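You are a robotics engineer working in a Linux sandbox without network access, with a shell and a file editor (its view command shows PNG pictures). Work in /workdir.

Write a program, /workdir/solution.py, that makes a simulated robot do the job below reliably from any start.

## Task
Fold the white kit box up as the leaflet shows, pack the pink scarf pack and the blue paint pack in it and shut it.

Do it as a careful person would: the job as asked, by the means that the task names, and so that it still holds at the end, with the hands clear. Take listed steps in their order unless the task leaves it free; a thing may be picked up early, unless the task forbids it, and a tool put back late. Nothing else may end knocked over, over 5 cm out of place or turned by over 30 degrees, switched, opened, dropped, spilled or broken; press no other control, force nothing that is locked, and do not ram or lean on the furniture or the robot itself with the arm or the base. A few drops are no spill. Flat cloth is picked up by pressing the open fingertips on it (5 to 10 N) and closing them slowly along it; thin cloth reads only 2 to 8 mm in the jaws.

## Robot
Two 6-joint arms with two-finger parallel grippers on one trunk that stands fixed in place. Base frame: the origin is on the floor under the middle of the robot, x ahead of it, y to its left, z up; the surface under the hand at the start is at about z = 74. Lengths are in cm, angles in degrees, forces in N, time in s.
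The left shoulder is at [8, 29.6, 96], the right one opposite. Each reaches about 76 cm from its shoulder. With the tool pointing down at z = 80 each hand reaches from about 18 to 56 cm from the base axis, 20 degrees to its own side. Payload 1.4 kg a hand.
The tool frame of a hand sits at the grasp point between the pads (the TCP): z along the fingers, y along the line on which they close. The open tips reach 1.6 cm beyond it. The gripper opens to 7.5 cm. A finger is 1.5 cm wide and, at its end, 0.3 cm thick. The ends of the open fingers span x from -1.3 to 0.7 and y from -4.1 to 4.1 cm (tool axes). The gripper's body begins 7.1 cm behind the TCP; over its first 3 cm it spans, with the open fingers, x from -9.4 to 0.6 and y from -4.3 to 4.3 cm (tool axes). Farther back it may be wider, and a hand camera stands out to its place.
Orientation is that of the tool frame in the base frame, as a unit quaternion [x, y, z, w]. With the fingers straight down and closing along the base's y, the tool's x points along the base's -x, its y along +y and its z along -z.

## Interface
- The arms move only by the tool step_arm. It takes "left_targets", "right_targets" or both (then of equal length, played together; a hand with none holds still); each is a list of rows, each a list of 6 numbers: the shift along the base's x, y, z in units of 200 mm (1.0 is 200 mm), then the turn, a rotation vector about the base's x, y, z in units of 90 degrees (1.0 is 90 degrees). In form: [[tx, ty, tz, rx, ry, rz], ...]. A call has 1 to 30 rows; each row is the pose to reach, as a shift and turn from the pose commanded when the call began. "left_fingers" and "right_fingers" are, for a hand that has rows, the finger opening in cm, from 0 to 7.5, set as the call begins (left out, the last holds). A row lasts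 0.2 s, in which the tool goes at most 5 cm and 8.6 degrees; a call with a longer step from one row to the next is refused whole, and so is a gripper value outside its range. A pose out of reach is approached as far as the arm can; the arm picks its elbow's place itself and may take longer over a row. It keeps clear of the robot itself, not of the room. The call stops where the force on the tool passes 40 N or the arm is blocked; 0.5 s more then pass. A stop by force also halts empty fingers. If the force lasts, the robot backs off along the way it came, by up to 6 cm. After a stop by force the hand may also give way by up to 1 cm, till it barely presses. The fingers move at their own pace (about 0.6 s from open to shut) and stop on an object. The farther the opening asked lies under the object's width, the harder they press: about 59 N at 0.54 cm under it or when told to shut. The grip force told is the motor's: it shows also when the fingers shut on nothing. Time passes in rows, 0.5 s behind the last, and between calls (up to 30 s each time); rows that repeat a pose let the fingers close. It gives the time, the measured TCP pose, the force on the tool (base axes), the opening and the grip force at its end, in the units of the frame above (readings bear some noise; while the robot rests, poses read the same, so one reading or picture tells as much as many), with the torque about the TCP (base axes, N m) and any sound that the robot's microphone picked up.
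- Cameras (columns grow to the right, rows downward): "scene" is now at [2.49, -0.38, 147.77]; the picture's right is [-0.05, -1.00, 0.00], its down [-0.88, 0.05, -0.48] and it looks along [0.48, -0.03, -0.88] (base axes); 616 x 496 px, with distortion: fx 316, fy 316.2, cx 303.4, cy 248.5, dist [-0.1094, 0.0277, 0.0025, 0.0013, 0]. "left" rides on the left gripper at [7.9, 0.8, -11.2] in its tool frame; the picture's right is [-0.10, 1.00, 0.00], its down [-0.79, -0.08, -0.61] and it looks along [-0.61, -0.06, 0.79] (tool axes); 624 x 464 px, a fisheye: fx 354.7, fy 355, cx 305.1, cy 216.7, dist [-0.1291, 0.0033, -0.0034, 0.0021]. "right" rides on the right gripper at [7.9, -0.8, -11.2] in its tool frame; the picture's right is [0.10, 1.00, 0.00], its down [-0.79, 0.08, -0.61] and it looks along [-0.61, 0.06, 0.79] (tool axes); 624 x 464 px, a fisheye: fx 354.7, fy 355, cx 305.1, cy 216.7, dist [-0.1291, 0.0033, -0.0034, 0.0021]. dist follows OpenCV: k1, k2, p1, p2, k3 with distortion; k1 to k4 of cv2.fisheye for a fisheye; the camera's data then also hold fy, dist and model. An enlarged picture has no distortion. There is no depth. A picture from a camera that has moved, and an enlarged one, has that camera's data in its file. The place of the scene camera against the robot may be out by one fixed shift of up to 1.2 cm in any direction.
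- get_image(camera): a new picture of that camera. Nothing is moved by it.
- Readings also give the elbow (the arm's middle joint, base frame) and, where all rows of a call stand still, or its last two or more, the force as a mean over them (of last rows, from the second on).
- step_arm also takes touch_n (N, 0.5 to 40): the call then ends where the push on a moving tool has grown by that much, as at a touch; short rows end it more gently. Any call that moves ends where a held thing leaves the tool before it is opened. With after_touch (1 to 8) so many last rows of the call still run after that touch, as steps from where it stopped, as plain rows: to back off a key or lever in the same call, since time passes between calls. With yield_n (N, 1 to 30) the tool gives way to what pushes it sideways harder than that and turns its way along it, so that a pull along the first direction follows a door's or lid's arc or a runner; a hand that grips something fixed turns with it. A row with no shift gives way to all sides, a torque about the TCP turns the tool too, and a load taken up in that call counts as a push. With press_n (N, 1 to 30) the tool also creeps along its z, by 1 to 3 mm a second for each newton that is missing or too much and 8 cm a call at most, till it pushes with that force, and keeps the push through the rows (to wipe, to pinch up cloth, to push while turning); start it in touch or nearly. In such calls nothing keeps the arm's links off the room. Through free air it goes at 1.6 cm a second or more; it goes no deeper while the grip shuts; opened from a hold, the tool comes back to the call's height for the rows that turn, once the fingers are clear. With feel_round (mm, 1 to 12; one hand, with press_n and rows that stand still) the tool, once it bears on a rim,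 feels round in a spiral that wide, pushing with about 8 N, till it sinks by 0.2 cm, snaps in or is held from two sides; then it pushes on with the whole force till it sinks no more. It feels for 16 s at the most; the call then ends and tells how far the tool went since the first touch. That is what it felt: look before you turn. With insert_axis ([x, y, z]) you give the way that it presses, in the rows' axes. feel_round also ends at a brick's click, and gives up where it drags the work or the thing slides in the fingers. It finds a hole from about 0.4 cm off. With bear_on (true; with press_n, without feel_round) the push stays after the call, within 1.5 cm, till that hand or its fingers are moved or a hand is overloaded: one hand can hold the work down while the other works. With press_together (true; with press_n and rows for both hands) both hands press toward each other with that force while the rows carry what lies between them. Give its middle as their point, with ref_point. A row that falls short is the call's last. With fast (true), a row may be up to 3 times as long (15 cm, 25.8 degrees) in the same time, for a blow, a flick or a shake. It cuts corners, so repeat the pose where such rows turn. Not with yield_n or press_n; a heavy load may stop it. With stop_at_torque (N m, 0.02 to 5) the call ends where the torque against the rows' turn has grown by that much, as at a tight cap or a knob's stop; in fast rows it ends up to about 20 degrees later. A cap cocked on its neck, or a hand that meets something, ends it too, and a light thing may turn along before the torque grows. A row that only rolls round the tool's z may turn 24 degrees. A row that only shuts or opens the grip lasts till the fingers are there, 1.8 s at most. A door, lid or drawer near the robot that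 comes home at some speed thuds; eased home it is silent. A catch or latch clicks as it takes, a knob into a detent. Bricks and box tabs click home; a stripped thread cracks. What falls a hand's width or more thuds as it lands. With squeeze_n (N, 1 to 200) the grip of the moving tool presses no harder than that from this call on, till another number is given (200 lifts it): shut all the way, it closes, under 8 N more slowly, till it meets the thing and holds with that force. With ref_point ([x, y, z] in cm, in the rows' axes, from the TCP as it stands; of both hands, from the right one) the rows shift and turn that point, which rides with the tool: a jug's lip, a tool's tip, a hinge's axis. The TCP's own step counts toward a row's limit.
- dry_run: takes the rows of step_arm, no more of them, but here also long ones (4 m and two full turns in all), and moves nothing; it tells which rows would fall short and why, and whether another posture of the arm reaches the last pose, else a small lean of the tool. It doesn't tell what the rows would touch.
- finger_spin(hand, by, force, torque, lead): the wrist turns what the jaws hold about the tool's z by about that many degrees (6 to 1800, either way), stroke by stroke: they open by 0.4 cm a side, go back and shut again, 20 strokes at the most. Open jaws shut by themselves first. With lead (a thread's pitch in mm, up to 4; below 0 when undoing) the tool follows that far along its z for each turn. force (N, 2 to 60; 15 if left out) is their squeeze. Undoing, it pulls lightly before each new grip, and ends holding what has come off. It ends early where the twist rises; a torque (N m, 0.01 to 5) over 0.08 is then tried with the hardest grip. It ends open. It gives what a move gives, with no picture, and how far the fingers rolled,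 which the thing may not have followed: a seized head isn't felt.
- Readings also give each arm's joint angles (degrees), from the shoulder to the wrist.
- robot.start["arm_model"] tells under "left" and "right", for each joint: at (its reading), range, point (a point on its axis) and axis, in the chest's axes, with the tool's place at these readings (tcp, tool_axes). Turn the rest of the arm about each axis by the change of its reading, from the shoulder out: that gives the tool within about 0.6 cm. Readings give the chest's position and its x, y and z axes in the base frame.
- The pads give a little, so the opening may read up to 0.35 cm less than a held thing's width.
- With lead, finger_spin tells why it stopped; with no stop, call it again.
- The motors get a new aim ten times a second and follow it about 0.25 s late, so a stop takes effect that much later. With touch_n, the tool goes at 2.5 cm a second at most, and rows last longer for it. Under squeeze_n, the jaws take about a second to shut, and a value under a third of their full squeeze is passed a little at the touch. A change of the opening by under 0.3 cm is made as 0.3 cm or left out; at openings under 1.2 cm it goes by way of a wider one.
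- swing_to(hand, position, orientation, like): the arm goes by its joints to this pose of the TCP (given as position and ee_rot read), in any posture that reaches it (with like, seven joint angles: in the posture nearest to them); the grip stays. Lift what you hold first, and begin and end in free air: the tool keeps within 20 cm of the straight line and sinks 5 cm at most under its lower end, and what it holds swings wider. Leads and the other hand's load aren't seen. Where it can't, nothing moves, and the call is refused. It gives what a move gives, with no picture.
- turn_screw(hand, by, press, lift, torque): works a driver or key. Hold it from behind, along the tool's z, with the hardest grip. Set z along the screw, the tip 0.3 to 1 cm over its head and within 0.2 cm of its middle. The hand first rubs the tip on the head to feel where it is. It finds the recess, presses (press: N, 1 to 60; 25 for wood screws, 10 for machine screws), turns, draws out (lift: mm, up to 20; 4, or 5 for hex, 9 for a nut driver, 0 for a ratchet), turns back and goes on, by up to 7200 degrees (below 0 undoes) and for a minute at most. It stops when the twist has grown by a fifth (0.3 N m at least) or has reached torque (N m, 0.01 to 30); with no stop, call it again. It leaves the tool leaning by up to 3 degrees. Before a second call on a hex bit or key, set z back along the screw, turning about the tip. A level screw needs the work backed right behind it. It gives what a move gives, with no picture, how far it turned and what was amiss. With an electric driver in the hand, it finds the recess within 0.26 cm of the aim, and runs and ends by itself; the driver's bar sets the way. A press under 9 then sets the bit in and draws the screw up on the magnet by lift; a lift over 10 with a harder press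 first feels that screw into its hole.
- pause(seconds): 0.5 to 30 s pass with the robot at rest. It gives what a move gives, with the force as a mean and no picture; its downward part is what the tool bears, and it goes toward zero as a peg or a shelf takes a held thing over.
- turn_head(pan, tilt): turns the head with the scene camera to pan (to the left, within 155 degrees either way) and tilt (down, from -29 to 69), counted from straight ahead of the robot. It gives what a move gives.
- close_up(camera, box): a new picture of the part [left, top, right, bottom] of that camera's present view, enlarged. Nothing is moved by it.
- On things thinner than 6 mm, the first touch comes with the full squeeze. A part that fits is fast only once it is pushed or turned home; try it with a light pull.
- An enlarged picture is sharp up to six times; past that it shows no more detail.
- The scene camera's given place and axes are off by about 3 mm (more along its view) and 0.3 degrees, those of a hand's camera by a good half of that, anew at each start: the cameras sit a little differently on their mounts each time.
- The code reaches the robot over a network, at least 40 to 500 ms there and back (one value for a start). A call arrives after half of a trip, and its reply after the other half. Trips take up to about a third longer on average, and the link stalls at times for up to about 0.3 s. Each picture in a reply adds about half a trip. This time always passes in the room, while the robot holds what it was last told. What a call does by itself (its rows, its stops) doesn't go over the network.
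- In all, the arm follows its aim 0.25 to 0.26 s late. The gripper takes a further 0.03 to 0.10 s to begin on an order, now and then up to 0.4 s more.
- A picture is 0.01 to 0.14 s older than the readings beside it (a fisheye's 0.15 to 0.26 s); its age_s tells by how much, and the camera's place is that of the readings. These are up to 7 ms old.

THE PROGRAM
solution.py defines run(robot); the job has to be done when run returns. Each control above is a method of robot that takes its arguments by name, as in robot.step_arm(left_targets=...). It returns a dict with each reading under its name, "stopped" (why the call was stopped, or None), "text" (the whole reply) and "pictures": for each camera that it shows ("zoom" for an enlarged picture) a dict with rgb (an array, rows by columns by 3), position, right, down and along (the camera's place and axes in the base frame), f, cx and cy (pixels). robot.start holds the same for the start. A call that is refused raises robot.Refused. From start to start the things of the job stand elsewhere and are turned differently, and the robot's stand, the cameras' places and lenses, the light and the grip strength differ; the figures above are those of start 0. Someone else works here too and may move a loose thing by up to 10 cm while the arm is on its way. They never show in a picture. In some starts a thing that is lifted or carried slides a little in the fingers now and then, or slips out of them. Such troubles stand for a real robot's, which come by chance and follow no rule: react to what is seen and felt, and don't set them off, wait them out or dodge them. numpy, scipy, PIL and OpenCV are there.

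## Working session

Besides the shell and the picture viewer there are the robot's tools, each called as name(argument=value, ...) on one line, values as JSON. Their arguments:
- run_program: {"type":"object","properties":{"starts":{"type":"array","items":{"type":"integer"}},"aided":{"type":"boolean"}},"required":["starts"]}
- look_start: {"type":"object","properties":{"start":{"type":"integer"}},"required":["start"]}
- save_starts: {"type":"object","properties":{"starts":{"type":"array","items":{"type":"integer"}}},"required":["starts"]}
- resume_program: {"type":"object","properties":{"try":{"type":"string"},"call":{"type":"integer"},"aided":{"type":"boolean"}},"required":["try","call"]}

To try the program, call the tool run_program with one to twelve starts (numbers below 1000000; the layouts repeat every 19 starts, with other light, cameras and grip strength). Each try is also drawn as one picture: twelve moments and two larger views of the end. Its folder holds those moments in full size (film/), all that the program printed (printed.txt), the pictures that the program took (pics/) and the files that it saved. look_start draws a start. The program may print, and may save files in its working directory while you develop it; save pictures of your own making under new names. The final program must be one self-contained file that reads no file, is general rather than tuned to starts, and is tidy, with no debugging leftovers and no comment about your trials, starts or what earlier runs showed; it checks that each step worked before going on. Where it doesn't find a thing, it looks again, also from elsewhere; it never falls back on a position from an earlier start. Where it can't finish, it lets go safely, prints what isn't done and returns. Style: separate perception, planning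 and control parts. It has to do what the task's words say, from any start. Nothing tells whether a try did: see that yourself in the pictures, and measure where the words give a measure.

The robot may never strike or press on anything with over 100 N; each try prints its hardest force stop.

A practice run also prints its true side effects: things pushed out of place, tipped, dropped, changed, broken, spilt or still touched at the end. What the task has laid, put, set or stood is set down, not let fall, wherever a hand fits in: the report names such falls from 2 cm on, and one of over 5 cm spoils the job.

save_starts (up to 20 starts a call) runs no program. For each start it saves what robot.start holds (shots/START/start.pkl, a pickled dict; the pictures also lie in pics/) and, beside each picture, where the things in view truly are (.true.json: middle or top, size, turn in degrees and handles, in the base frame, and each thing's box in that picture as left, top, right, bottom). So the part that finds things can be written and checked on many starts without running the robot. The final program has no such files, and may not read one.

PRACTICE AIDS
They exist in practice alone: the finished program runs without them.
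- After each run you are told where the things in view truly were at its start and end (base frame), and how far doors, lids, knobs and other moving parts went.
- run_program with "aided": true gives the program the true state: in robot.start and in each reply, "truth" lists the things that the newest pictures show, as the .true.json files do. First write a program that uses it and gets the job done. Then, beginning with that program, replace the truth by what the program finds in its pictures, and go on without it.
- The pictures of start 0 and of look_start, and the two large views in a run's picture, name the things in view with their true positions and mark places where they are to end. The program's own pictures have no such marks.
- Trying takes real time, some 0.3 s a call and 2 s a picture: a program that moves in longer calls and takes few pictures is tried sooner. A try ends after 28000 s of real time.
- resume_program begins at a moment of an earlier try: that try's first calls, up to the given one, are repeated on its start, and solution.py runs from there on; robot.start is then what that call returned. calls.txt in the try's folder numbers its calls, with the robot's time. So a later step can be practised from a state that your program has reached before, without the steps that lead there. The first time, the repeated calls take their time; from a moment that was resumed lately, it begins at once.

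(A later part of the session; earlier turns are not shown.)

```bash
cd /workdir; cat src/1_model.py
```

```text
"""Folds a mailer box up from its flat blank, packs two packs into it and shuts it.

The file has five parts: models, perception, planning, control and the steps of the job.
Lengths are in cm, angles in degrees and forces in N.  The box frame has its origin on the table
under the middle of the box's base; its axes are u (toward the front wall), v and z (up).
"""
import itertools
from collections import Counter, namedtuple

import cv2
import numpy as np
from scipy import ndimage
from scipy.optimize import least_squares, minimize
from scipy.spatial.transform import Rotation


class Trouble(Exception):
    """The job cannot be finished."""


class Retry(Exception):
    """A step has to be planned anew from a fresh look."""


# ======================================================================================= models

X, Y, Z = np.eye(3)
TABLE = 74.0
SIGN = {'left': 1, 'right': -1}
OTHER = {'left': 'right', 'right': 'left'}


def dot(a, b):
    return (a * b).sum(-1)


def norm(v):
    return np.linalg.norm(v, axis=-1)


def unit(v):
    return v / (norm(v)[..., None] + 1e-12)


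def sin(angle):
    return np.sin(np.radians(angle))


def cos(angle):
    return np.cos(np.radians(angle))


def atan(y, x):
    return np.degrees(np.arctan2(y, x))


def wrap(angle):
    return (angle + 180) % 360 - 180


def heading(angle):
    """Level unit vector(s) at this angle from the first axis."""
    return np.stack([cos(angle), sin(angle), np.zeros(np.shape(angle))], -1)


def rising(angle):
    """Unit vector in the box's u-z plane, at this angle above u."""
    return np.array([cos(angle), 0, sin(angle)])


def rot(axis, angle):
    """Matrix (or stack of matrices) of a turn about a unit axis."""
    x, y, z = axis
    skew = np.array([[0, -z, y], [z, 0, -x], [-y, x, 0.]])
    angle = np.asarray(angle)[..., None, None]
    return np.eye(3) + sin(angle) * skew + (1 - cos(angle)) * (skew @ skew)


def turn(vector):
    return Rotation.from_rotvec(np.radians(vector)).as_matrix()


def turn_vector(matrix):
    return np.degrees(Rotation.from_matrix(matrix).as_rotvec())


def down(yaw=0., pitch=0., roll=0.):
    """Tool pointing down, its body toward the heading yaw; pitch tips the fingers that way."""
    return rot(Z, yaw) @ rot(X, roll) @ rot(Y, -pitch) @ np.diag([-1., 1, -1])


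def half_planes(outline):
    """Outward normals and offsets of the convex hull of points in the plane."""
    hull = cv2.convexHull(np.float32(outline))[:, 0].astype(float)
    along = unit(np.roll(hull, -1, 0) - hull)
    normals = np.c_[along[:, 1], -along[:, 0]]
    return normals, dot(normals, hull)


def outside(planes, points):
    """How far points lie outside a convex outline; below zero inside it."""
    normals, offsets = planes
    return (points[..., :2] @ normals.T - offsets).max(-1)


# ---------------------------------------------------------------------------------------- arms

TIP = np.array([0, 0, 1.6])
WRIST = np.array([-4.4, 0, -16.63])
UPPER_ARM, FOREARM, FOREARM_BEND, WRIST_LINK = 26.4, 25.23, 103.77, 7.4
JOINT_MIN = np.array([-148, -88, 2, -88, 2, -118.])
JOINT_MAX = np.array([173, 118, 175, 88, 178, 118.])
JOINT_STIFFNESS = np.array([80, 80, 80, 10, 10, 10.])        # N m per radian
LINK_MASS = np.array([1.5, 1.0, 0.45, 0.9])
CHEST_FRONT, CHEST_Z, CHEST_HALF = 15.3, 82.55, 2.8

Chain = namedtuple('Chain', 'tcp axes joints joint_axes')


def shoulder(hand):
    return np.array([6, 30. * SIGN[hand], 96])


def inverse(hand, tcp, axes):
    """Joint angles for tool poses; NaN where a pose is out of reach."""
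    sign, wrist = SIGN[hand], tcp + axes @ WRIST - shoulder(hand)
    azimuth = atan(wrist[..., 1], wrist[..., 0])
    out, across = heading(azimuth), heading(azimuth + 90)
    x, z = axes[..., 0], axes[..., 2]
    sideways = dot(z, across)
    link = unit(z - sideways[..., None] * across)
    link_angle = (atan(link[..., 2], dot(link, out)) + 270) % 360 - 270
    far = dot(wrist, out) - 2 - WRIST_LINK * dot(link, out)
    high = wrist[..., 2] - WRIST_LINK * link[..., 2]
    span = np.hypot(far, high)
    opening = (span ** 2 + UPPER_ARM ** 2 - FOREARM ** 2) / (2 * span * UPPER_ARM)
    beyond = (span > UPPER_ARM + FOREARM + .7) | (span < 5)
    upper = atan(high, far) + np.degrees(np.arccos(np.where(beyond, np.nan, np.clip(opening, -1, 1))))
    q2 = 90 - upper
    q3 = FOREARM_BEND - q2 - atan(high - UPPER_ARM * sin(upper), far - UPPER_ARM * cos(upper))
    normal = np.cross(across, link)
    return np.stack([-sign * azimuth, q2, q3, 90 - q2 - q3 - link_angle,
                     90 + sign * np.degrees(np.arcsin(np.clip(sideways, -1, 1))),
                     -sign * atan(dot(x, np.cross(z, normal)), dot(x, normal))], -1)


def forward(hand, q):
    """Tool pose, joint places and joint axes for joint angles."""
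    sign = SIGN[hand]
    out, across = heading(-sign * q[..., 0]), heading(90 - sign * q[..., 0])
    q2, q3, q4, q5, q6 = (q[..., k, None] for k in range(1, 6))

    def toward(elevation):
        return out * cos(elevation) + Z * sin(elevation)

    root = shoulder(hand) + 2 * out
    elbow = root + UPPER_ARM * toward(90 - q2)
    bend = elbow + FOREARM * toward(FOREARM_BEND - q2 - q3)
    link = toward(90 - q2 - q3 - q4)
    wrist, normal = bend + WRIST_LINK * link, np.cross(link, across)
    z = link * cos(q5 - 90) + across * sign * sin(q5 - 90)
    x = -normal * cos(q6) + np.cross(z, normal) * sign * sin(q6)
    axes = np.stack([x, np.cross(z, x), z], -1)
    return Chain(wrist - axes @ WRIST, axes,
                 np.stack([root - 2 * out, root, elbow, bend, wrist, wrist], -2),
                 np.stack([-sign * Z + 0 * out, across, across, across, sign * normal, -sign * z], -2))


def joint_margin(q):
    """Degrees to the nearest joint's end, or eighths of a cm to the end of the arm's reach."""
    stretch = (UPPER_ARM + FOREARM) * (1 - cos((q[..., 2] + 90 - FOREARM_BEND) / 2))
    return np.nan_to_num(np.minimum(np.minimum(q - JOINT_MIN, JOINT_MAX - q).min(-1), 8 * stretch), nan=-50)


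def jacobian(hand, q, at):
    """Motion of the tool's point `at` for each joint, in m per radian."""
    chain = forward(hand, q)
    return np.cross(chain.joint_axes, (chain.tcp + chain.axes @ at - chain.joints) / 100)


def gravity_torque(hand, q):
    chain = forward(hand, q)
    joints = chain.joints
    centres = np.vstack([(joints[1:4] + joints[2:5]) / 2, joints[4] + 6 * chain.axes[:, 2]])
    moments = np.cross((centres - joints[:, None]) / 100, -9.81 * LINK_MASS[:, None] * Z)
    borne = np.arange(4) >= np.minimum(np.arange(6) - 1, 3)[:, None]
    return dot((moments * borne[..., None]).sum(1), chain.joint_axes)


def both_sides(balls):
    return np.array([(x, sign * y, z, r) for x, y, z, r in balls for sign in ((1, -1) if y else (1,))])


# Balls (x, y, z, radius) that cover the open hand, for keeping off the trunk and the leaflet.
HAND_COVER = both_sides([(-1.33, 2.95, -2.48, 3.49), (-8.07, 4.64, -6.13, 2.85), (-.33, 4.69, -5.47, 2.64),
                         (.15, 3.85, 1.25, 1.43), (-4.5, 3.6, -10, 3.57), (8.69, 0, -12.13, 2.5),
                         (5.69, 0, -11.8, 2.1)])
COVER_RADII = np.r_[HAND_COVER[:, 3], 4.14, 4.14, 5.56, 3.6, 3.6, 3.6, 4.5]
HAND_CORNERS = both_sides([(-9.4, 4.3, -7.1, 0), (.6, 4.3, -7.1, 0), (10, 2, -10.5, 0)])[:, :3]
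# Closer fitting balls of the forearm, the wrist link and the hand, for keeping the arms apart.
FOREARM_BALLS = both_sides([(2.3, 0, 1.1, 3.3), (-.5, 0, -2.2, 4.6), (-1, 0, -8.2, 4.8), (-.7, 0, -16.2, 3.2),
                            (0, 0, -23.4, 5.2), (.3, 0, 1.7, 3.4)])
WRIST_BALLS = both_sides([(-.6, 0, -1.3, 3.9), (.1, 0, .9, 3.2), (-7.1, 0, .9, 2.9), (-6.9, 0, -1.9, 2.9)])
HAND_BALLS = both_sides([(8.6, 0, -12, 1.8), (4.5, 0, -12, 1.5), (-4.3, 0, -12.6, 2.8), (-9.2, 3.2, -7, 1.3),
                         (-4.6, 3.3, -8.3, 1.4), (0, 3.7, -7.3, 1.2), (-.3, 0, 0, 1), (-2, 0, -3.5, 1.8)])
BALL_RADII = np.r_[FOREARM_BALLS[:, 3], WRIST_BALLS[:, 3], HAND_BALLS[:, 3]]


def placed(origin, axes, points):
    return origin[..., None, :] + points[..., :3] @ np.swapaxes(axes, -1, -2)


def cover(chain):
    elbow, bend, wrist = (chain.joints[..., k, :] for k in (2, 3, 4))
    links = [wrist, (bend + wrist) / 2] + [bend + (elbow - bend) * k / 4 for k in range(5)]
    return np.concatenate([placed(chain.tcp, chain.axes, HAND_COVER), np.stack(links, -2)], -2)


def balls(chain):
    parts, across = [placed(chain.tcp, chain.axes, HAND_BALLS)], chain.joint_axes[..., 1, :]
    for k, link in ((4, WRIST_BALLS), (3, FOREARM_BALLS)):
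        along = unit(chain.joints[..., k, :] - chain.joints[..., k - 1, :])
        parts.insert(0, placed(chain.joints[..., k, :], np.stack([np.cross(across, along), across, along], -1), link))
    return np.concatenate(parts, -2)


def arm_gap(these, those):
    """Room between two arms, given by their balls."""
    gaps = norm(these[..., :, None, :] - those[..., None, :, :]) - BALL_RADII[:, None] - BALL_RADII
    return gaps.min((-1, -2))


def fixture_gap(chain, centres):
    """Room between an arm (with its cover) and the trunk, and under the arm and the hand's body."""
    x, y, z = np.moveaxis(centres, -1, 0)
    chest = np.hypot(np.maximum(x - CHEST_FRONT, 0), np.maximum(abs(z - CHEST_Z) - CHEST_HALF, 0))
    shoulders = np.sqrt((x - 6.6) ** 2 + (abs(y) - 30) ** 2 + (z - 96) ** 2) - 5
    lowest = np.minimum((z - COVER_RADII)[..., len(HAND_COVER):].min(-1),
                        placed(chain.tcp, chain.axes, HAND_CORNERS)[..., 2].min(-1))
    return np.minimum((np.minimum(chest, shoulders) - COVER_RADII).min(-1), lowest - TABLE)


def hand_gap(tip, axes, opening, points):
    """Room between a hand (wedge-shaped fingers, body and camera) and the nearest of the points."""
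    if not len(points):
        return np.full(tip.shape[:-1], 99.)
    local = (points - tip[..., None, :]) @ axes
    x, y, back = local[..., 0], abs(local[..., 1]) - np.asarray(opening)[..., None] / 2, -local[..., 2]
    finger = np.maximum.reduce([x - .7, -.68 * (x + .5 + 1.05 * back), -y, y - np.clip(.3 + .28 * back, .3, 2.3),
                                -back, back - 8.7])
    body = np.maximum.reduce([abs(x + 4.6) - 6, abs(local[..., 1]) - 5, 8.7 - back, back - 22])
    camera = norm(local - [8.3, 0, -13.6]) - 2.6
    return np.minimum.reduce([finger, body, camera]).min(-1)


class ArmError:
    """How the true pose of a tool differs from its readings: joint offsets, sag and a shift."""
    SAG = np.array([0, .05, .15, .35, 1.2, 0])                 # degrees per N m
    SPREAD = np.r_[[2] * 6, .01, .05, .07, .2, .4, .01, 1.2, 1.2, .4, .3, .3, [.15] * 3, [.2] * 3]

    def __init__(self, hand, values=np.zeros(len(SPREAD))):
        self.hand = hand
        self.offset, self.sag, self.shift, tilt, self.camera_shift, camera_turn = np.split(values, [6, 12, 15, 17, 20])
        self.tilt, self.camera_turn = turn(np.r_[tilt, 0]), turn(camera_turn)

    def bend(self, q):
        return self.offset + (self.SAG + self.sag) * gravity_torque(self.hand, q)

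    def true_pose(self, q):
        tcp, axes = forward(self.hand, q + self.bend(q))[:2]
        return self.tilt @ (tcp - TABLE * Z) + TABLE * Z + self.shift, self.tilt @ axes

    def joints_for(self, tcp, axes):
        q = inverse(self.hand, self.tilt.T @ (tcp - self.shift - TABLE * Z) + TABLE * Z, self.tilt.T @ axes)
        return q - self.bend(q)


# -------------------------------------------------------------------------------------- things

CARD = 0.25
HALF_DEPTH, HALF_WIDTH, WALL, WALL_TOP, LID = 8.15, 8.65, 5.11, 0.67, 15.3

Panel = namedtuple('Panel', 'parent hinge away outline')


def mirrored(half):
    return half + [(u, -v) for u, v in half[::-1]]


def blank_panels():
    """Panels of the flat blank: a point of each one's crease, its heading from there and its outline."""
    panels = {
        'base': Panel(None, (0, 0), 0, mirrored([(8.15, 8.65), (-8.15, 8.65)])),
        'front wall': Panel('base', (8.15, 0), 0, mirrored([(13.26, 8.73), (8.15, 8.73)])),
        'wall top': Panel('front wall', (13.26, 0), 0, mirrored([(13.93, 8.28), (13.26, 8.32)])),
        'inner wall': Panel('wall top', (13.93, 0), 0, mirrored(
            [(18.76, 2.93), (19.06, 3.12), (19.06, 6.18), (18.76, 6.37), (18.76, 7.99), (13.93, 8.28)])),
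        'back wall': Panel('base', (-8.15, 0), 180, mirrored([(-8.15, 8.6), (-13.26, 8.6)])),
        'lid': Panel('back wall', (-13.26, 0), 180, mirrored([(-13.26, 8.2), (-28.56, 8.2)])),
        'flap': Panel('lid', (-28.56, 0), 180, mirrored([(-28.56, 7.62), (-32.73, 6.45)]))}
    half = {
        'side': Panel('base', (0, 8.65), 90, [(7.82, 8.65), (7.82, 13.63), (-7.82, 13.63), (-7.82, 8.65)]),
        'front ear': Panel('side', (7.82, 0), 0,
                           [(13.8, 8.88), (13.8, 12.45), (11.84, 13.45), (7.82, 13.45), (7.82, 8.88)]),
        'back ear': Panel('side', (-7.82, 0), 180,
                          [(-7.82, 8.9), (-7.82, 13.45), (-11.6, 13.45), (-13.57, 12.48), (-13.57, 8.9)]),
        'wing': Panel('lid', (-22, 8.2), 90, [(-13.82, 8.2), (-13.98, 8.98), (-14.55, 9.83), (-15.46, 10.67),
                                              (-16.86, 11.55), (-18.55, 12.37), (-26.17, 12.37), (-27.8, 8.2)])}
    for (side, sign), (name, (parent, (u, v), away, outline)) in itertools.product(SIDES.items(), half.items()):
        panels[f'{side} {name}'] = Panel(f'{side} {parent}' if parent in half else parent, (u, sign * v), sign * away,
                                         [(a, sign * b) for a, b in outline[::sign]])
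    return panels


SIDES = {'right': 1, 'left': -1}
PANELS = blank_panels()
NAMES = list(PANELS)
PLANES = [half_planes(panel.outline) for panel in PANELS.values()]
LOCKED = {'front wall': 90, 'wall top': 90, 'inner wall': 90, 'right front ear': 90, 'left front ear': 90}
FRONT_EARS = [NAMES.index(f'{side} front ear') for side in SIDES]


def carried_by(name):
    """Numbers of the panels that turn with a crease."""
    return [NAMES.index(name)] + [k for child in NAMES if PANELS[child].parent == name for k in carried_by(child)]


def blank_rims(step=0.4):
    """Points along the panels' rims: place, outward direction, panel number and whether the rim is cut."""
    places, outward, numbers = [], [], []
    for number, panel in enumerate(PANELS.values()):
        corners = np.c_[panel.outline, np.full(len(panel.outline), CARD / 2)]
        for a, b in zip(corners, np.roll(corners, -1, 0)):
            count = int(norm(b - a) / step)
            places += [a + (b - a) * (k + .5) / count for k in range(count)]
            outward += [np.cross(unit(b - a), Z)] * count
            numbers += [number] * count
    places, outward, numbers = np.array(places), np.array(outward), np.array(numbers)
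    joined = [(outside(planes, places + .04 * outward) < 0) & (numbers != k) for k, planes in enumerate(PLANES)]
    return places, outward, numbers, ~np.any(joined, 0)


RIM, RIM_OUTWARD, RIM_PANEL, RIM_CUT = blank_rims()


class Placed:
    """Something that stands on the table."""

    def __init__(self, x, y, yaw):
        self.x, self.y, self.yaw = x, y, yaw
        self.origin, self.axes = np.array([x, y, TABLE]), rot(Z, yaw)

    def world(self, points):
        return self.origin + np.asarray(points) @ self.axes.T

    def local(self, points):
        return (points - self.origin) @ self.axes


class Box(Placed):
    """The box: where it stands and how far each crease is folded."""

    def __init__(self, x, y, yaw, angles=None):
        super().__init__(x, y, yaw)
        self.angles = {name: 0. for name in NAMES} | (angles or {})

    def __getitem__(self, name):
        return self.angles[name]

    def at(self, x, y, yaw):
        return Box(x, y, yaw, self.angles)

    def folded(self, angles):
        return Box(self.x, self.y, self.yaw, self.angles | angles)

    def frames(self):
        """For each panel, the turn and shift that take it from the flat blank to its place."""
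        frames = {None: (self.axes, self.origin)}
        for name, panel in PANELS.items():
            fold, hinge = rot(heading(panel.away - 90), self[name]), np.r_[panel.hinge, CARD / 2]
            axes, origin = frames[panel.parent]
            frames[name] = axes @ fold, axes @ (hinge - fold @ hinge) + origin
        return np.array([frames[name][0] for name in NAMES]), np.array([frames[name][1] for name in NAMES])

    def rim(self, above=-1., without=()):
        """Points along the rims that stand at least so high above the table, without those of some panels."""
        axes, origins = self.frames()
        points = (dot(axes[RIM_PANEL], RIM[:, None]) + origins[RIM_PANEL])[::2]
        return points[(points[:, 2] > TABLE + above) & ~np.isin(RIM_PANEL[::2], without)]

    def outlines(self):
        return [placed(origin, axes, np.c_[panel.outline, np.full(len(panel.outline), CARD / 2)])
                for panel, axes, origin in zip(PANELS.values(), *self.frames())]


def curl(box):
    """How far the inner wall is turned against the front wall."""
    return box['wall top'] + box['inner wall']


PACK_SIZES = {'pink scarf pack': np.array([11.5, 4.8, 2.0]), 'blue paint pack': np.array([11.0, 4.0, 1.8])}


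class Pack(Placed):
    """A pack that lies flat, its long side along its first axis."""

    def __init__(self, name, x, y, yaw, floor=0.):
        super().__init__(x, y, yaw)
        self.name, self.size, self.floor = name, PACK_SIZES[name], floor

    def corners(self):
        return self.world(np.array(list(itertools.product((-.5, .5), (-.5, .5), (0, 1)))) * self.size + self.floor * Z)

    def rim(self):
        grid = np.array(list(itertools.product(np.linspace(-.5, .5, 11), (-.5, 0, .5), (.4, 1))))
        return self.world(grid * self.size + self.floor * Z)


def packs_apart(pack, other):
    return outside(half_planes(other.corners()[:, :2]), pack.rim()).min() > .3


def well_packed(pack, slack):
    """Whether a pack, given in the box's frame, leaves room for the flap, the wings and the back wall."""
    u, v, _ = pack.corners().T
    return u.min() > -7.4 - slack and u.max() < 6.3 + slack and abs(v).max() < 7.2 + slack


class Leaflet(Placed):
    """The leaflet's board; its origin is the middle of its lower edge, and it leans back along its first axis."""
    WIDTH, DEPTH, HEIGHT = 42., 13.6, 26.5

    def face(self, across, up):
        """Points of the board, by their place across it and their share of its height."""
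        across, up = np.broadcast_arrays(across, up)
        return np.stack([up * self.DEPTH, across, up * self.HEIGHT], -1)

    def gap(self, points):
        back, across, up = np.moveaxis(self.local(points), -1, 0)
        front = (up * self.DEPTH - back * self.HEIGHT) / np.hypot(self.DEPTH, self.HEIGHT)
        return np.maximum.reduce([front, abs(across) - self.WIDTH / 2, up - self.HEIGHT])
```

```bash
cd /workdir; cat src/2_perception.py
```

```text
# =================================================================================== perception

def blueness(rgb):
    return (rgb[..., 2] - rgb[..., 0]) / (rgb.sum(-1) + 30)


def card_colour(rgb):
    """The colour cast of a picture, from the least blue of its brighter pixels."""
    pixels = cv2.GaussianBlur(rgb, (0, 0), 2)[::3, ::3].reshape(-1, 3)
    pixels = pixels[pixels.sum(1) > np.median(pixels.sum(1))]
    colour = np.median(pixels[blueness(pixels) <= np.percentile(blueness(pixels), 20)], 0)
    return colour / colour.mean()


class View:
    """A picture with its camera, and how much each pixel looks like the blue table."""

    def __init__(self, picture, arms=None, white=None):
        self.picture, self.arms = picture, arms
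        self.position = np.array(picture['position'], float)
        self.axes = np.array([picture['right'], picture['down'], picture['along']], float)
        rgb = cv2.GaussianBlur(np.float32(picture['rgb']), (0, 0), .7)
        self.white = card_colour(rgb) if white is None else white
        self.rgb = rgb / self.white
        self.brown = -blueness(cv2.GaussianBlur(self.rgb, (0, 0), .8))
        self.table = np.clip((-self.brown - .045) / .04, 0, 1)
        self.light = np.log(self.rgb[..., 0] + 15)

    def shift(self, motion, about):
        """Moves the camera by a shift and a turn about a point."""
        rotation = turn(motion[3:])
        self.position = rotation @ (self.position - about) + about + motion[:3]
        self.axes = self.axes @ rotation.T

    def project(self, points):
        return self.pixels((points - self.position) @ self.axes.T)

    def pixels(self, rays):
        picture = self.picture
        x, y = (rays[..., k] / np.maximum(rays[..., 2], 1e-3) for k in (0, 1))
        square = x * x + y * y + 1e-12
        if picture.get('model') == 'fisheye':
            angle = np.arctan(np.sqrt(square))
            scale = angle * np.polyval([*picture['dist'][::-1], 1], angle ** 2) / np.sqrt(square)
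            x, y = x * scale, y * scale
        elif picture.get('model') == 'radial':
            k1, k2, p1, p2, k3 = picture['dist']
            scale = np.polyval([k3, k2, k1, 1], square)
            x, y = (x * scale + 2 * p1 * x * y + p2 * (square + 2 * x * x),
                    y * scale + p1 * (square + 2 * y * y) + 2 * p2 * x * y)
        pixels = np.stack([x * picture['f'] + picture['cx'], y * picture.get('fy', picture['f']) + picture['cy']], -1)
        return np.where((square < 3)[..., None], pixels, -1e3)

    def sees(self, points, border=3):
        """Which points are in the picture and not behind the robot."""
        pixels = self.project(points)
        seen = ((pixels > border) & (pixels < np.array(self.table.shape[::-1]) - border)).all(-1)
        if self.arms is not None:
            rays = points - self.position
            ledge = self.position[0] + rays[..., 0] * (CHEST_Z + CHEST_HALF - self.position[2]) / rays[..., 2]
            seen &= (ledge > CHEST_FRONT + .5) | (points[..., 2] > CHEST_Z + CHEST_HALF)
            centres, radii = self.arms[:, :3] - self.position, self.arms[:, 3]
            along = unit(rays) @ centres.T
            seen &= ~((dot(centres, centres) - along ** 2 < radii ** 2) & (along < norm(rays)[..., None])).any(-1)
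        return seen


def sample(image, pixels):
    return ndimage.map_coordinates(image, [pixels[..., 1], pixels[..., 0]], order=1, cval=0)


def arm_shadow(hand, q):
    """Balls (x, y, z, radius) that cover what an arm can hide from the scene camera."""
    chain = forward(hand, q)
    upper = np.c_[np.linspace(chain.joints[0], chain.joints[2], 6), np.full(6, 6.5)]
    return np.r_[np.c_[cover(chain), COVER_RADII + .5], np.c_[balls(chain), BALL_RADII + 1], upper]


# ------------------------------------------------------------------------------ the box's edges

class Edges:
    """The rims of a box's panels as they should appear in a view, and what the picture shows there."""

    def __init__(self, view, box, panels=None):
        self.view = view
        axes, origins = box.frames()
        chosen = np.flatnonzero(np.isin(RIM_PANEL, panels)) if panels else np.arange(len(RIM))
        points = dot(axes[RIM_PANEL[chosen]], RIM[chosen, None]) + origins[RIM_PANEL[chosen]]
        seen = view.sees(points, 8) & ~self.hidden(points, axes, origins)
        chosen, self.points = chosen[seen], points[seen]
        self.panel = RIM_PANEL[chosen]
        outward, normal = dot(axes[self.panel], RIM_OUTWARD[chosen, None]), axes[self.panel, :, 2]
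        ray = unit(self.points - view.position)
        across = np.cross(np.cross(normal, outward), ray)
        self.weight = norm(across)
        self.across = unit(across) * np.where(dot(across, outward) < 0, -1, 1)[:, None]
        self.pixels = view.project(self.points)
        step = (view.project(self.points + .05 * self.across) - self.pixels) / .05
        self.scale, self.direction = norm(step), unit(step)
        self.half = CARD / 2 * abs(dot(normal, self.across)) * self.scale
        self.facing = dot(outward, ray) < 0
        self.cut = RIM_CUT[chosen]
        self.core = self.facing & self.cut & (self.half > .6)
        self.broad = dot(outward, self.across) > .15

    def hidden(self, points, axes, origins):
        hidden = np.zeros(len(points), bool)
        for planes, frame, origin in zip(PLANES, axes, origins):
            eye, ends = ((p - origin) @ frame - CARD / 2 * Z for p in (self.view.position, points))
            behind = np.flatnonzero(ends[:, 2] * np.sign(eye[2]) < -.15)
            ends = ends[behind]
            hidden[behind] |= outside(planes, ends + (eye - ends) * (ends[:, 2] / (ends[:, 2] - eye[2]))[:, None]) < .15
        return hidden

    def probe(self, image, offsets, further):
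        return sample(image, self.pixels[:, None] + (offsets + further[:, None])[..., None] * self.direction[:, None])

    def strength(self, offsets):
        """How clearly each rim shows at these offsets (pixels): as card against table, or by its brown core."""
        light, table, half = self.view.light, self.view.table, self.half
        face = np.where(self.facing, -half, half)
        step = self.probe(light, offsets, face - 1.3) - self.probe(light, offsets, face + 1.3)
        step = np.where(self.facing[:, None], (step + self.probe(light, offsets, half - 1.3)
                                               - self.probe(light, offsets, half + 1.3)), step)
        outline = step * self.probe(table, offsets, half + 3.5) * (1 - self.probe(table, offsets, face - 2.5))
        brown = self.view.brown
        beside = np.maximum(self.probe(brown, offsets, -half - 2.5), self.probe(brown, offsets, half + 2.5))
        core = self.probe(brown, offsets, 0 * half) - np.maximum(beside, -.01)
        return np.where(self.core[:, None], np.maximum(core / .04, np.tanh(outline / .3) * .65), outline / .3)

    def expected(self):
        return self.core | (self.probe(self.view.table, np.zeros(1), self.half + 3.5)[:, 0] > .5)

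    def agreement(self, slack=.08):
        """For each rim point, from -1 (the picture contradicts it) to 1 (it is seen)."""
        if not len(self.points):
            return np.zeros(0)
        found = np.clip(self.strength(np.outer(self.scale, np.linspace(-slack, slack, 5))).max(1), 0, 1)
        bare = self.probe(self.view.table, np.zeros(1), -self.half - 2.5 - slack * self.scale)[:, 0] * self.broad
        return self.weight * (found - np.maximum(.5 * self.expected(), bare) * (1 - found))

    def measure(self, reach):
        """Offsets (cm) of the rims that are found within reach, and which these are."""
        offsets = np.linspace(-reach, reach, 25)
        strength = self.strength(np.outer(self.scale, offsets)) if len(self.points) else np.zeros((0, 25))
        best = (strength * (1 - .3 * (offsets / reach) ** 2)).argmax(1)
        found = (strength.max(1) > .5) & (best > 0) & (best < 24)
        peak = np.maximum(strength - .7 * strength[np.arange(len(best)), best, None], 0)
        peak *= abs(offsets - offsets[best, None]) < np.maximum(2 / self.scale[:, None], reach / 10)
        return (peak @ offsets / (peak.sum(1) + 1e-9))[found], found

    def motion_rows(self, about):
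        """How each rim moves across itself for a shift (cm) and a turn (degrees) about a point."""
        return np.c_[self.across, np.radians(np.cross(self.points - about, self.across))]

    def crease_row(self, box, name):
        axes, origins = (part[NAMES.index(name)] for part in box.frames())
        hinge = axes @ np.r_[PANELS[name].hinge, CARD / 2] + origins
        row = self.motion_rows(hinge)[:, 3:] @ (axes @ heading(PANELS[name].away - 90))
        return row * np.isin(self.panel, carried_by(name))


def robust_step(rows, offsets, spread, reach, done):
    """Least-squares change that meets the offsets, held back by a prior on the change made so far."""
    change, prior = np.zeros(rows.shape[1]), np.diag(1 / np.square(spread))
    for width in reach * np.array([1, .5, .3, .3]):
        weights = 1 / (1 + ((offsets - rows @ change) / width) ** 2) ** 2 / .15 ** 2
        information = rows.T @ (rows * weights[:, None]) + prior
        change = np.linalg.solve(information, rows.T @ (weights * offsets) - prior @ done)
    return change, information


def fit_box(view, box, creases=(), reaches=(.6, .3, .2), panels=None):
    """The box's place and the angles of these creases, drawn onto the edges in the view."""
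    spread, done = np.r_[2, 2, 5, [4] * len(creases)], np.zeros(3 + len(creases))
    for reach in reaches:
        edges = Edges(view, box, panels)
        offsets, found = edges.measure(reach)
        rows = np.column_stack([edges.motion_rows(box.origin)[:, [0, 1, 5]]] + [edges.crease_row(box, n) for n in creases])
        change, _ = robust_step(rows[found], offsets, spread, reach, done)
        done += change
        box = box.at(box.x + change[0], box.y + change[1], box.yaw + change[2])
        box = box.folded({name: box[name] + step for name, step in zip(creases, change[3:])})
    return box


def fit_camera(view, box, about, spread, reaches):
    """Moves the view's camera till the box's edges match; returns that motion and how well it is known."""
    done, information = np.zeros(6), None
    for reach in reaches:
        edges = Edges(view, box)
        offsets, found = edges.measure(reach)
        change, information = robust_step(-edges.motion_rows(about + done[:3])[found], offsets, spread, reach, done)
        view.shift(change, about + done[:3])
        done = np.r_[done[:3] + change[:3], turn_vector(turn(change[3:]) @ turn(done[3:]))]
    return done, information


def fit_scene_camera(view, box, done, reach):
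    """Moves the scene camera and the blank together, till the blank has its true size and shape."""
    edges = Edges(view, box)
    offsets, found = edges.measure(reach)
    rows = np.c_[-edges.motion_rows(view.position), edges.motion_rows(box.origin)[:, [0, 1, 5]]]
    change, _ = robust_step(rows[found], offsets, [.01, .01, .8, .15, .15, .01, 9, 9, 9], reach, np.r_[done, 0, 0, 0])
    view.shift(change[:6], view.position)
    return change[:6], box.at(box.x + change[6], box.y + change[7], box.yaw + change[8])


def match(view, box, panels=None):
    """Share of the expected edges that the view shows, and how many were expected."""
    edges = Edges(view, box, panels)
    if not len(edges.points):
        return 0., 0
    agreement = edges.agreement(.15)
    telling = edges.expected() | (abs(agreement) > .3)
    return agreement[telling].sum() / (edges.weight[telling].sum() + 1e-9), int(telling.sum())


def angles_of(name):
    return [{name: angle} for angle in range(0, 125, 2)]


def front_angles(walls, curls):
    """Sets of angles of the front wall's three creases; the upper two share a curl as they do when bent."""
    return [{'front wall': wall, 'wall top': min(.7 * both, 90), 'inner wall': both - min(.7 * both, 90)}
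            for wall, both in itertools.product(walls, curls)]


def scan_creases(view, box, candidates, margin=0.):
    """The box with the best supported of these sets of angles, if that beats its own by the margin."""
    panels = sorted({k for name in candidates[0] for k in carried_by(name)})
    boxes = [box] + [box.folded(angles) for angles in candidates]
    scores = np.array([Edges(view, other, panels).agreement(.12).sum() for other in boxes])
    scores[0] += margin
    return boxes[scores.argmax()]


# ------------------------------------------------------------------------- things on the table

class TopView:
    """A scene view laid out on the table's plane."""
    STEP, CORNER = .5, np.array([0., -75.])

    def __init__(self, view):
        self.view = view
        self.points = np.dstack([np.moveaxis(np.mgrid[:200, :280], 0, -1) * self.STEP + self.CORNER,
                                 np.full((200, 280), TABLE)])
        self.seen, pixels = view.sees(self.points), view.project(self.points)
        self.table = sample(view.table, pixels) * self.seen
        self.light = sample(view.light, pixels)

    def cells(self, points):
        """Where points appear on the table's plane, as (column, row) in sixteenths of a cell."""
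        eye = self.view.position
        ground = eye + (points - eye) * (TABLE - eye[2]) / (points[..., 2:] - eye[2])
        return np.int32((ground[..., :2] - self.CORNER)[..., ::-1] / self.STEP * 16)

    def mask(self, outlines):
        mask = np.zeros(self.seen.shape, np.uint8)
        for outline in outlines:
            cv2.fillConvexPoly(mask, cv2.convexHull(self.cells(outline)), 1, shift=4)
        return mask > 0

    def borders(self, things):
        """Half planes of the table's borders, as far as they are seen beside these outlines."""
        labels, count = ndimage.label(ndimage.binary_opening(self.table > .6, iterations=2))
        areas = np.bincount(labels.ravel(), minlength=count + 1) * self.STEP ** 2
        points = self.points[(labels > 0) & (areas[labels] > 12)]
        if not len(points):
            return None
        hull = cv2.approxPolyDP(cv2.convexHull(np.float32(points[:, :2])), .8, True)[:, 0].astype(float)
        bare, normals, offsets = np.float32(self.seen & ~self.mask(things)) * (1 - self.table), [], []
        for a, b in zip(hull, np.roll(hull, -1, 0)):
            outward = np.cross(np.r_[unit(b - a), 0], Z)
            line = np.linspace(np.r_[a, TABLE], np.r_[b, TABLE], int(norm(b - a)) + 1)
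            inner, outer = (self.cells(line + side * outward) / 16 for side in (-1.2, 1.5))
            if (sample(self.table, inner) * sample(bare, outer)).sum() > 10:
                normals.append(outward[:2])
                offsets.append(outward[:2] @ a)
        return np.reshape(normals + [[1, 0]], (-1, 2)), np.array(offsets + [self.points[-1, -1, 0]])


def search_box(top, table, box, yaws, count=4):
    """The likeliest places of a box folded like this one, anywhere on the table."""
    on_table = outside(table, top.points) < 1
    white = np.float32(np.where(on_table, 1 - top.table, .3) * top.seen * (top.light > np.log(90)) - top.table)
    middle, places = box.at(45, 0, 0), []
    for yaw in yaws:
        shape = top.mask(middle.at(middle.x, middle.y, yaw).outlines())
        ring = ndimage.binary_dilation(shape, iterations=3) & ~shape
        anchor = tuple(int(k) for k in top.cells(middle.origin) // 16)
        score = sum(cv2.filter2D(image, -1, np.float32(kernel / kernel.sum()), anchor=anchor, borderType=cv2.BORDER_CONSTANT)
                    for image, kernel in ((white, shape), (np.float32(top.table), ring)))
        best = np.unravel_index(score.argmax(), score.shape)
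        places.append((score[best], *top.points[best][:2], yaw))
    chosen = []
    for _, x, y, yaw in sorted(places, reverse=True):
        if all(np.hypot(x - other.x, y - other.y) > 2 or abs(wrap(yaw - other.yaw)) > 8 for other in chosen):
            chosen.append(box.at(x, y, yaw))
    return chosen[:count]


def find_leaflet(top, table, box):
    """The leaflet, by the lower and side edges of its board against the table; None if it isn't seen."""
    board = Leaflet(0, 0, 0)
    known = np.float32(top.seen & ~top.mask(box.outlines()))
    across, up = np.linspace(-20, 20, 21), np.linspace(.04, .6, 8)
    inner = np.r_[board.face(across, .04), board.face(-20.2, up), board.face(20.2, up)]
    outer = np.r_[board.face(across, 0) - X, board.face(-22, up), board.face(22, up)]

    def score(poses):
        turned = rot(Z, poses[:, 2])
        origins = np.c_[poses[:, :2], np.full(len(poses), TABLE)]
        values = []
        for points in (inner, outer):
            cells = top.cells(placed(origins, turned, points)) / 16
            values.append((sample(known, cells), sample(top.table, cells)))
        (seen, bare), (seen_beside, table) = values
        return (seen * seen_beside * table * (1 - bare) - bare).sum(1)

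    poses = np.array(list(itertools.product(range(20, 76), range(-56, 57), range(-90, 91, 4))), float)
    feet = placed(np.c_[poses[:, :2], 0 * poses[:, 0]], rot(Z, poses[:, 2]), np.array([[0, 21, 0], [0, -21, 0], [15, 0, 0]]))
    poses = poses[outside(table, feet).max(1) < 1]
    ahead = top.cells(np.c_[poses[:, :2] + 2 * heading(poses[:, 2])[:, :2], np.full(len(poses), TABLE)]) / 16
    poses = poses[sample(top.table, ahead) < .5]
    if not len(poses):
        return None
    best = poses[np.concatenate([score(part) for part in np.array_split(poses, 20)]).argmax()]
    poses = best + np.array(list(itertools.product(np.arange(-1.5, 1.6, .25), np.arange(-1.5, 1.6, .25), range(-4, 5))))
    scores = score(poses)
    return Leaflet(*poses[scores > scores.max() - .2].mean(0)) if scores.max() > 7 else None


def pack_colour(view, name):
    red, green, blue = np.moveaxis(view.rgb / (view.rgb.sum(2, keepdims=True) + 30), 2, 0)
    if name.startswith('pink'):
        return (red - green > .022) & (blue - green > .005)
    return blue - red > .23


def find_pack(view, name, floor=0.):
    """A pack, by the outline of its colour, and how well that outline fits it; None if it isn't seen."""
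    size, mask = PACK_SIZES[name], pack_colour(view, name)
    rows, columns = np.nonzero(ndimage.binary_opening(mask, np.ones((2, 2))))
    if len(rows) < 20:
        return None, 0.
    grid = np.dstack([np.moveaxis(np.mgrid[5:95:.25, -60:60:.25], 0, -1), np.full((360, 480), TABLE + floor + size[2] / 2)])
    coloured = (sample(np.float32(mask), view.project(grid)) > .5) & view.sees(grid, 0)
    labels, count = ndimage.label(ndimage.binary_closing(coloured, iterations=3))
    if not count:
        return None, 0.
    patch = grid[labels == np.bincount(labels.ravel())[1:].argmax() + 1]
    (x, y), (a, b), yaw = cv2.minAreaRect(np.float32(patch[:, :2]))
    region = cv2.convexHull(np.float32(view.project(patch)))
    near = np.array([cv2.pointPolygonTest(region, (float(c), float(r)), True) > -2 for c, r in zip(columns, rows)])
    if near.sum() < 20:
        return None, 0.
    seen = cv2.convexHull(np.float32(np.c_[columns, rows][near]))

    def misfit(pose):
        outline = cv2.convexHull(np.float32(view.project(Pack(name, *pose[:2], 10 * pose[2], floor).corners())))
        common = cv2.intersectConvexConvex(outline, seen)[0]
        return 1 - common / (cv2.contourArea(outline) + cv2.contourArea(seen) - common)

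    start = np.array([x, y, (yaw + 90 * (b > a)) / 10])
    best = minimize(misfit, start, method='Nelder-Mead',
                    options={'initial_simplex': start + np.r_[np.zeros((1, 3)), .4 * np.eye(3)], 'xatol': .01})
    return Pack(name, *best.x[:2], 10 * best.x[2], floor), 1 - best.fun


# ---------------------------------------------------------------------------------- calibration

Sighting = namedtuple('Sighting', 'q tcp axes whitening')


def sight_hand(view, box, q, tcp, axes, search):
    """The pose of a tool, read off its camera's picture of the box; None if too little of it is seen."""
    edges = Edges(view, box)
    points, across = edges.points[edges.cut], edges.across[edges.cut]
    if len(points) < 60:
        return None
    steps = np.arange(-search, search + .1, .75)
    turns = np.array(list(itertools.product(steps, steps, steps[::3]))) @ view.axes
    rays = [(points[::2] + side * across[::2] - view.position) @ turn(turns) @ view.axes.T for side in (.5, -.5)]
    table, card = (sample(image, view.pixels(ray)) for image, ray in
                   zip((view.table, (1 - view.table) * (view.light > np.log(90))), rays))
    best = turns[(table * card).sum(1).argmax()]
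    tcp, axes = turn(best) @ (tcp - view.position) + view.position, turn(best) @ axes
    view.shift(np.r_[0, 0, 0, best], view.position)
    motion, information = fit_camera(view, box, tcp, [2, 2, 2, 4, 4, 4], (1, .8, .5, .3, .2, .15))
    share, count = match(view, box)
    if share < .3 or count < 40:
        return None
    covariance = np.linalg.inv(information) + np.diag([.08] * 3 + [.25] * 3) ** 2
    return Sighting(q, tcp + motion[:3], turn(motion[3:]) @ axes, np.linalg.cholesky(np.linalg.inv(covariance)).T)


def fit_arm(hand, sightings):
    """The errors of an arm that best explain where its camera saw the tool to be, and what is left over."""
    def residuals(values):
        error, parts = ArmError(hand, values * ArmError.SPREAD), [values]
        for sighting in sightings:
            tcp, axes = error.true_pose(sighting.q)
            parts.append(sighting.whitening @ np.r_[tcp + axes @ error.camera_shift - sighting.tcp,
                                                    turn_vector(axes @ error.camera_turn @ sighting.axes.T)])
        return np.concatenate(parts)

    result = least_squares(residuals, np.zeros(len(ArmError.SPREAD)), loss='soft_l1', f_scale=2.5, max_nfev=12)
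    return ArmError(hand, result.x * ArmError.SPREAD), norm(result.fun[len(result.x):].reshape(-1, 6))
```

```bash
cd /workdir; cat src/3_planning.py
```

```text
# ===================================================================================== planning

# A pose puts the tool's point `at` on `point`; `force` is what the hand is to exert there.
Pose = namedtuple('Pose', 'point axes force at', defaults=(None, TIP))
PARK = {hand: Pose(np.array([28, 38. * sign, 98]), down(0, 10), at=np.zeros(3)) for hand, sign in SIGN.items()}
GOOD, FAIR = 8, 3.5        # ease of a pose: degrees to a joint's end, or eighths of a cm to an obstacle


def in_world(frame, pose):
    force = None if pose.force is None else frame.axes @ pose.force
    return Pose(frame.world(pose.point), frame.axes @ pose.axes, force, pose.at)


def stacked(poses):
    """TCP places and axes of a list of poses."""
    return np.array([pose.point - pose.axes @ pose.at for pose in poses]), np.array([pose.axes for pose in poses])


class Way:
    """One way of doing a step: a hand, its key poses in the box frame and the points that must lie on the table."""

    def __init__(self, hand, poses, cost=0., feet=(), opening=7.5, **settings):
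        self.hand, self.poses, self.cost, self.opening = hand, poses, cost, opening
        self.feet = np.reshape(feet, (-1, 3))
        self.helper = None
        vars(self).update(settings)


class Scene:
    """What is known of the table, the things on it and the arms' errors."""

    def __init__(self):
        self.table = self.box = self.leaflet = self.carried = None
        self.packs, self.packed = {}, {}           # still loose; packed, and given in the box's frame
        self.locked = False                        # the front wall's tabs have clicked home
        self.errors = {hand: ArmError(hand) for hand in SIGN}

    def loose_points(self, but=None):
        return np.concatenate([np.zeros((0, 3))] + [pack.rim() for name, pack in self.packs.items() if name != but])

    def joints(self, hand, tcp, axes):
        """Roughly the joint readings at these true poses."""
        return inverse(hand, tcp - self.errors[hand].shift, axes) - self.errors[hand].offset

    def ease(self, hand, tcp, axes):
        """How far poses are from the joints' ends, the trunk, the table and the leaflet."""
        q = self.joints(hand, tcp, axes)
        ease = np.array(joint_margin(q))
        within = ease > 0
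        chain = forward(hand, q[within])
        centres = cover(chain)
        gap = fixture_gap(chain, centres)
        if self.leaflet:
            centres = centres + (tcp[within] - chain.tcp)[:, None]
            gap = np.minimum(gap, (self.leaflet.gap(centres) - COVER_RADII).min(-1))
        ease[within] = np.minimum(ease[within], 8 * gap)
        return ease

    def rate(self, ways, places):
        """The ease of each way (columns) with the box at each place (rows of x, y, yaw)."""
        origins, turned = np.c_[places[:, :2], np.full(len(places), TABLE)], rot(Z, places[:, 2])
        ratings = np.full((len(places), len(ways)), 30.)
        for column, way in enumerate(ways):
            if len(way.feet):
                ratings[:, column] = np.minimum(30, -8 * outside(self.table, placed(origins, turned, way.feet)).max(1))
        for hand, key in itertools.product(SIGN, range(max((len(way.poses) for way in ways), default=0))):
            columns = np.flatnonzero([way.hand == hand and key < len(way.poses) for way in ways])
            rows, picks = np.nonzero(ratings[:, columns] > 0)
            if len(rows):
                tcp, axes = stacked([ways[column].poses[key] for column in columns])
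                ease = self.ease(hand, origins[rows] + dot(turned[rows], tcp[picks, None]), turned[rows] @ axes[picks])
                ratings[rows, columns[picks]] = np.minimum(ratings[rows, columns[picks]], ease)
        return ratings

    def way_balls(self, ways, box):
        """The arm's balls at each key pose of these ways of one hand."""
        tcp, axes = stacked([pose for way in ways for pose in way.poses])
        q = self.joints(ways[0].hand, box.world(tcp), box.axes @ axes)
        return balls(forward(ways[0].hand, q.reshape(len(ways), -1, 6)))

    def ranked(self, ways, box, least):
        """The ways that are easy enough with the box there, best first."""
        ease = self.rate(ways, np.array([[box.x, box.y, box.yaw]]))[0]
        for way, value in zip(ways, ease):
            way.ease = value
        return sorted((way for way in ways if way.ease >= least),
                      key=lambda way: way.cost - 2 * min(way.ease, 12) - .4 * min(way.ease, 25))

    def choose(self, step, box, least):
        """The best way of doing a step with the box there, with its helper if it needs one; None if there is none."""
        loose, helpers = self.loose_points(step.pack), {}
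        for way in self.ranked(step.ways(self, box), box, least)[:16]:
            tcp, axes = stacked([in_world(box, pose) for pose in way.poses])
            if hand_gap(tcp + axes @ TIP, axes, way.opening, loose).min() < .6:
                continue
            if not step.helpers:
                return way
            other = OTHER[way.hand]
            if other not in helpers:
                ranked = self.ranked(step.helpers(self, box, other), box, least)[:900]
                helpers[other] = [(part, self.way_balls(part, box))
                                  for part in (ranked[k:k + 60] for k in range(0, len(ranked), 60))]
            taken = self.way_balls([way], box)
            for part, wanted in helpers[other]:
                apart = np.flatnonzero(arm_gap(wanted, taken).min(1) > 1 + least / 8)
                if len(apart):
                    way.helper = part[apart[0]]
                    return way
        return None

    def room(self, box, places):
        """How far the box at these places keeps from the leaflet, the packs, the trunk and the table's border."""
        origins, turned = np.c_[places[:, :2], np.full(len(places), TABLE)], rot(Z, places[:, 2])
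        rim = placed(origins, turned, box.local(box.rim()[::2]))
        middle = placed(origins, turned, np.array([[-6., 0, 0], [2, 0, 0]]))
        gaps = [-outside(self.table, middle).max(1) - 3, np.hypot(rim[..., 0], rim[..., 1]).min(1) - 13,
                np.maximum(rim[..., 0] - CHEST_FRONT, TABLE + 1.2 - rim[..., 2] + 2).min(1)]
        if self.leaflet:
            gaps.append(self.leaflet.gap(rim).min(1))
        for pack in self.packs.values():
            beside = abs(pack.local(rim)[..., :2]) - pack.size[:2] / 2
            gaps.append(np.minimum(beside.max(-1).min(1), norm((origins - pack.origin)[:, :2]) - 12))
        return np.min(gaps, 0)

    def open_places(self, box):
        """Places to which the box can be slid in a straight line."""
        here = np.array([box.x, box.y, box.yaw])
        grid = np.array(list(itertools.product(range(24, 58, 2), range(-24, 26, 2), range(-60, 61, 6))), float)
        grid[:, 2] += box.yaw
        allowed = min(self.room(box, here[None])[0] - .2, .7)
        for share, least in ((1, 1.5), (.5, allowed), (.25, allowed), (.75, allowed), (.1, allowed)):
            parts = np.array_split(here + (grid - here) * share, len(grid) // 500 + 1)
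            grid = grid[np.concatenate([self.room(box, part) for part in parts]) > least]
        return grid

    def better_place(self, agenda, slide, least):
        """A place for the box that allows the first of these (step, box) pairs and as many more as can be."""
        box = self.box
        places, here = self.open_places(box), np.array([box.x, box.y, box.yaw])
        grips = self.ranked(slide.ways(self, box), box, least)
        places = places[self.rate(grips, places).max(1, initial=0) >= least]
        merit, count = np.zeros(len(places)), np.zeros(len(places))
        alive = np.arange(len(places))
        for number, (step, state) in enumerate(agenda):
            ways = step.ways(self, state)
            ease = self.rate(ways, places[alive])
            value = np.where(ease >= least + 1, np.minimum(ease, 20) - [way.cost / 2 for way in ways], -99)
            value = value.max(1, initial=-99)
            alive, value = alive[value > -99], value[value > -99]
            merit[alive] += value
            count[alive] = number + 1
            if not len(alive):
                break
        effort = .15 * norm((places - here) * [1, 1, .3])
        order = np.argsort(effort - 100 * count - merit / np.maximum(count, 1))
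        tried = []
        for place in places[order[count[order] > 0]]:
            if len(tried) < 30 and all(norm((place - other) * [1, 1, .3]) > 2.5 for other in tried):
                tried.append(place)
                way = slide.way_to(self, grips, place, least)
                if way and self.choose(agenda[0][0], box.at(*place), least):
                    return way
        return None

    def route(self, hand, start, goal, opening, other, load=None):
        """Joint angles along a clear path between two postures, and the least room on it."""
        count = int(np.clip(abs(goal - start).max() / 6, 3, 60))
        share = np.linspace(0, 1, count + 1)[1:, None]
        tcp, axes = forward(hand, start + (goal - start) * share)[:2]
        bows = np.array(list(itertools.product((0, 5, 10, -5), SIGN[hand] * np.array([0, 8, 16]), (0, 3, 7, 13))))
        tcp = tcp + bows[:, None] * np.sin(np.pi * share) ** .7
        q = inverse(hand, tcp, np.broadcast_to(axes, tcp.shape + (3,)))
        chain = forward(hand, q)
        true_tcp, true_axes = forward(hand, q + self.errors[hand].offset)[:2]
        true_tcp = true_tcp + self.errors[hand].shift
        tips, centres = true_tcp + true_axes @ TIP, cover(chain)
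        gaps = [joint_margin(q) / 4 + .5, fixture_gap(chain, centres) + .5, arm_gap(balls(chain), other) - 1,
                tips[..., 2] - TABLE - 1]
        if self.leaflet:
            gaps.append((self.leaflet.gap(centres + (true_tcp - chain.tcp)[..., None, :]) - COVER_RADII).min(-1) + .5)
        if self.box:
            things = np.r_[self.box.rim(1.), self.loose_points(load and load.name)]
            gaps.append(hand_gap(tips, true_axes, opening, things) + .5)
            if load and len(things):
                beside = norm((things - tips[..., None, :])[..., :2]) - load.size[0] / 2 - 3
                gaps.append(np.maximum(beside, tips[..., None, 2] - things[:, 2] - .2).min(-1) + 1)
        room = np.nan_to_num(np.min(gaps, 0), nan=-9)
        wanted = np.minimum(3, 1.2 + 12 * np.minimum(share, 1 - share)[:, 0])
        best = (np.minimum(room - wanted, 0)[:, :-1].min(1) - .01 * abs(bows).sum(1)).argmax()
        return q[best], room[best, :-1].min()

    def viewpoints(self, hand, camera, count):
        """Varied poses from which a hand's camera (its place and axis in the tool frame) sees much of the blank."""
        random = np.random.default_rng(0)
        tips = random.uniform([22, -30, TABLE + 9], [62, 28, TABLE + 17], (3000, 3))
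        bearings = atan(*(tips - shoulder(hand))[:, 1::-1].T)
        angles = random.uniform([-20, -50, -100], [45, 50, 100], (3000, 3))
        axes = down(bearings, angles[:, 0], angles[:, 1]) @ rot(Z, angles[:, 2])
        tcp = tips - axes @ TIP
        rays = unit(self.box.world(RIM[RIM_CUT][::3]) - (tcp + axes @ camera[0])[:, None])
        seen = (dot(rays, (axes @ camera[1])[:, None]) > cos(42)).mean(1)
        usable = (self.ease(hand, tcp, axes) > 14) & (seen > .3)
        if self.leaflet:
            usable &= self.leaflet.gap(placed(tcp, axes, HAND_COVER)).min(1) > 7
        tips, axes, q, seen = tips[usable], axes[usable], inverse(hand, tcp, axes)[usable], seen[usable]
        if len(q) < count:
            return []
        features = q * [2, 2, 1.5, 1, 1, .5]
        chosen = [int(seen.argmax())]
        while len(chosen) < count:
            chosen.append(int((norm(features[:, None] - features[chosen]).min(1) * np.sqrt(seen)).argmax()))
        tour = chosen[:1]
        while len(tour) < count:
            tour.append(min(set(chosen) - set(tour), key=lambda k: abs(q[k] - q[tour[-1]]).max()))
        return [Pose(tips[k], axes[k]) for k in tour]
```

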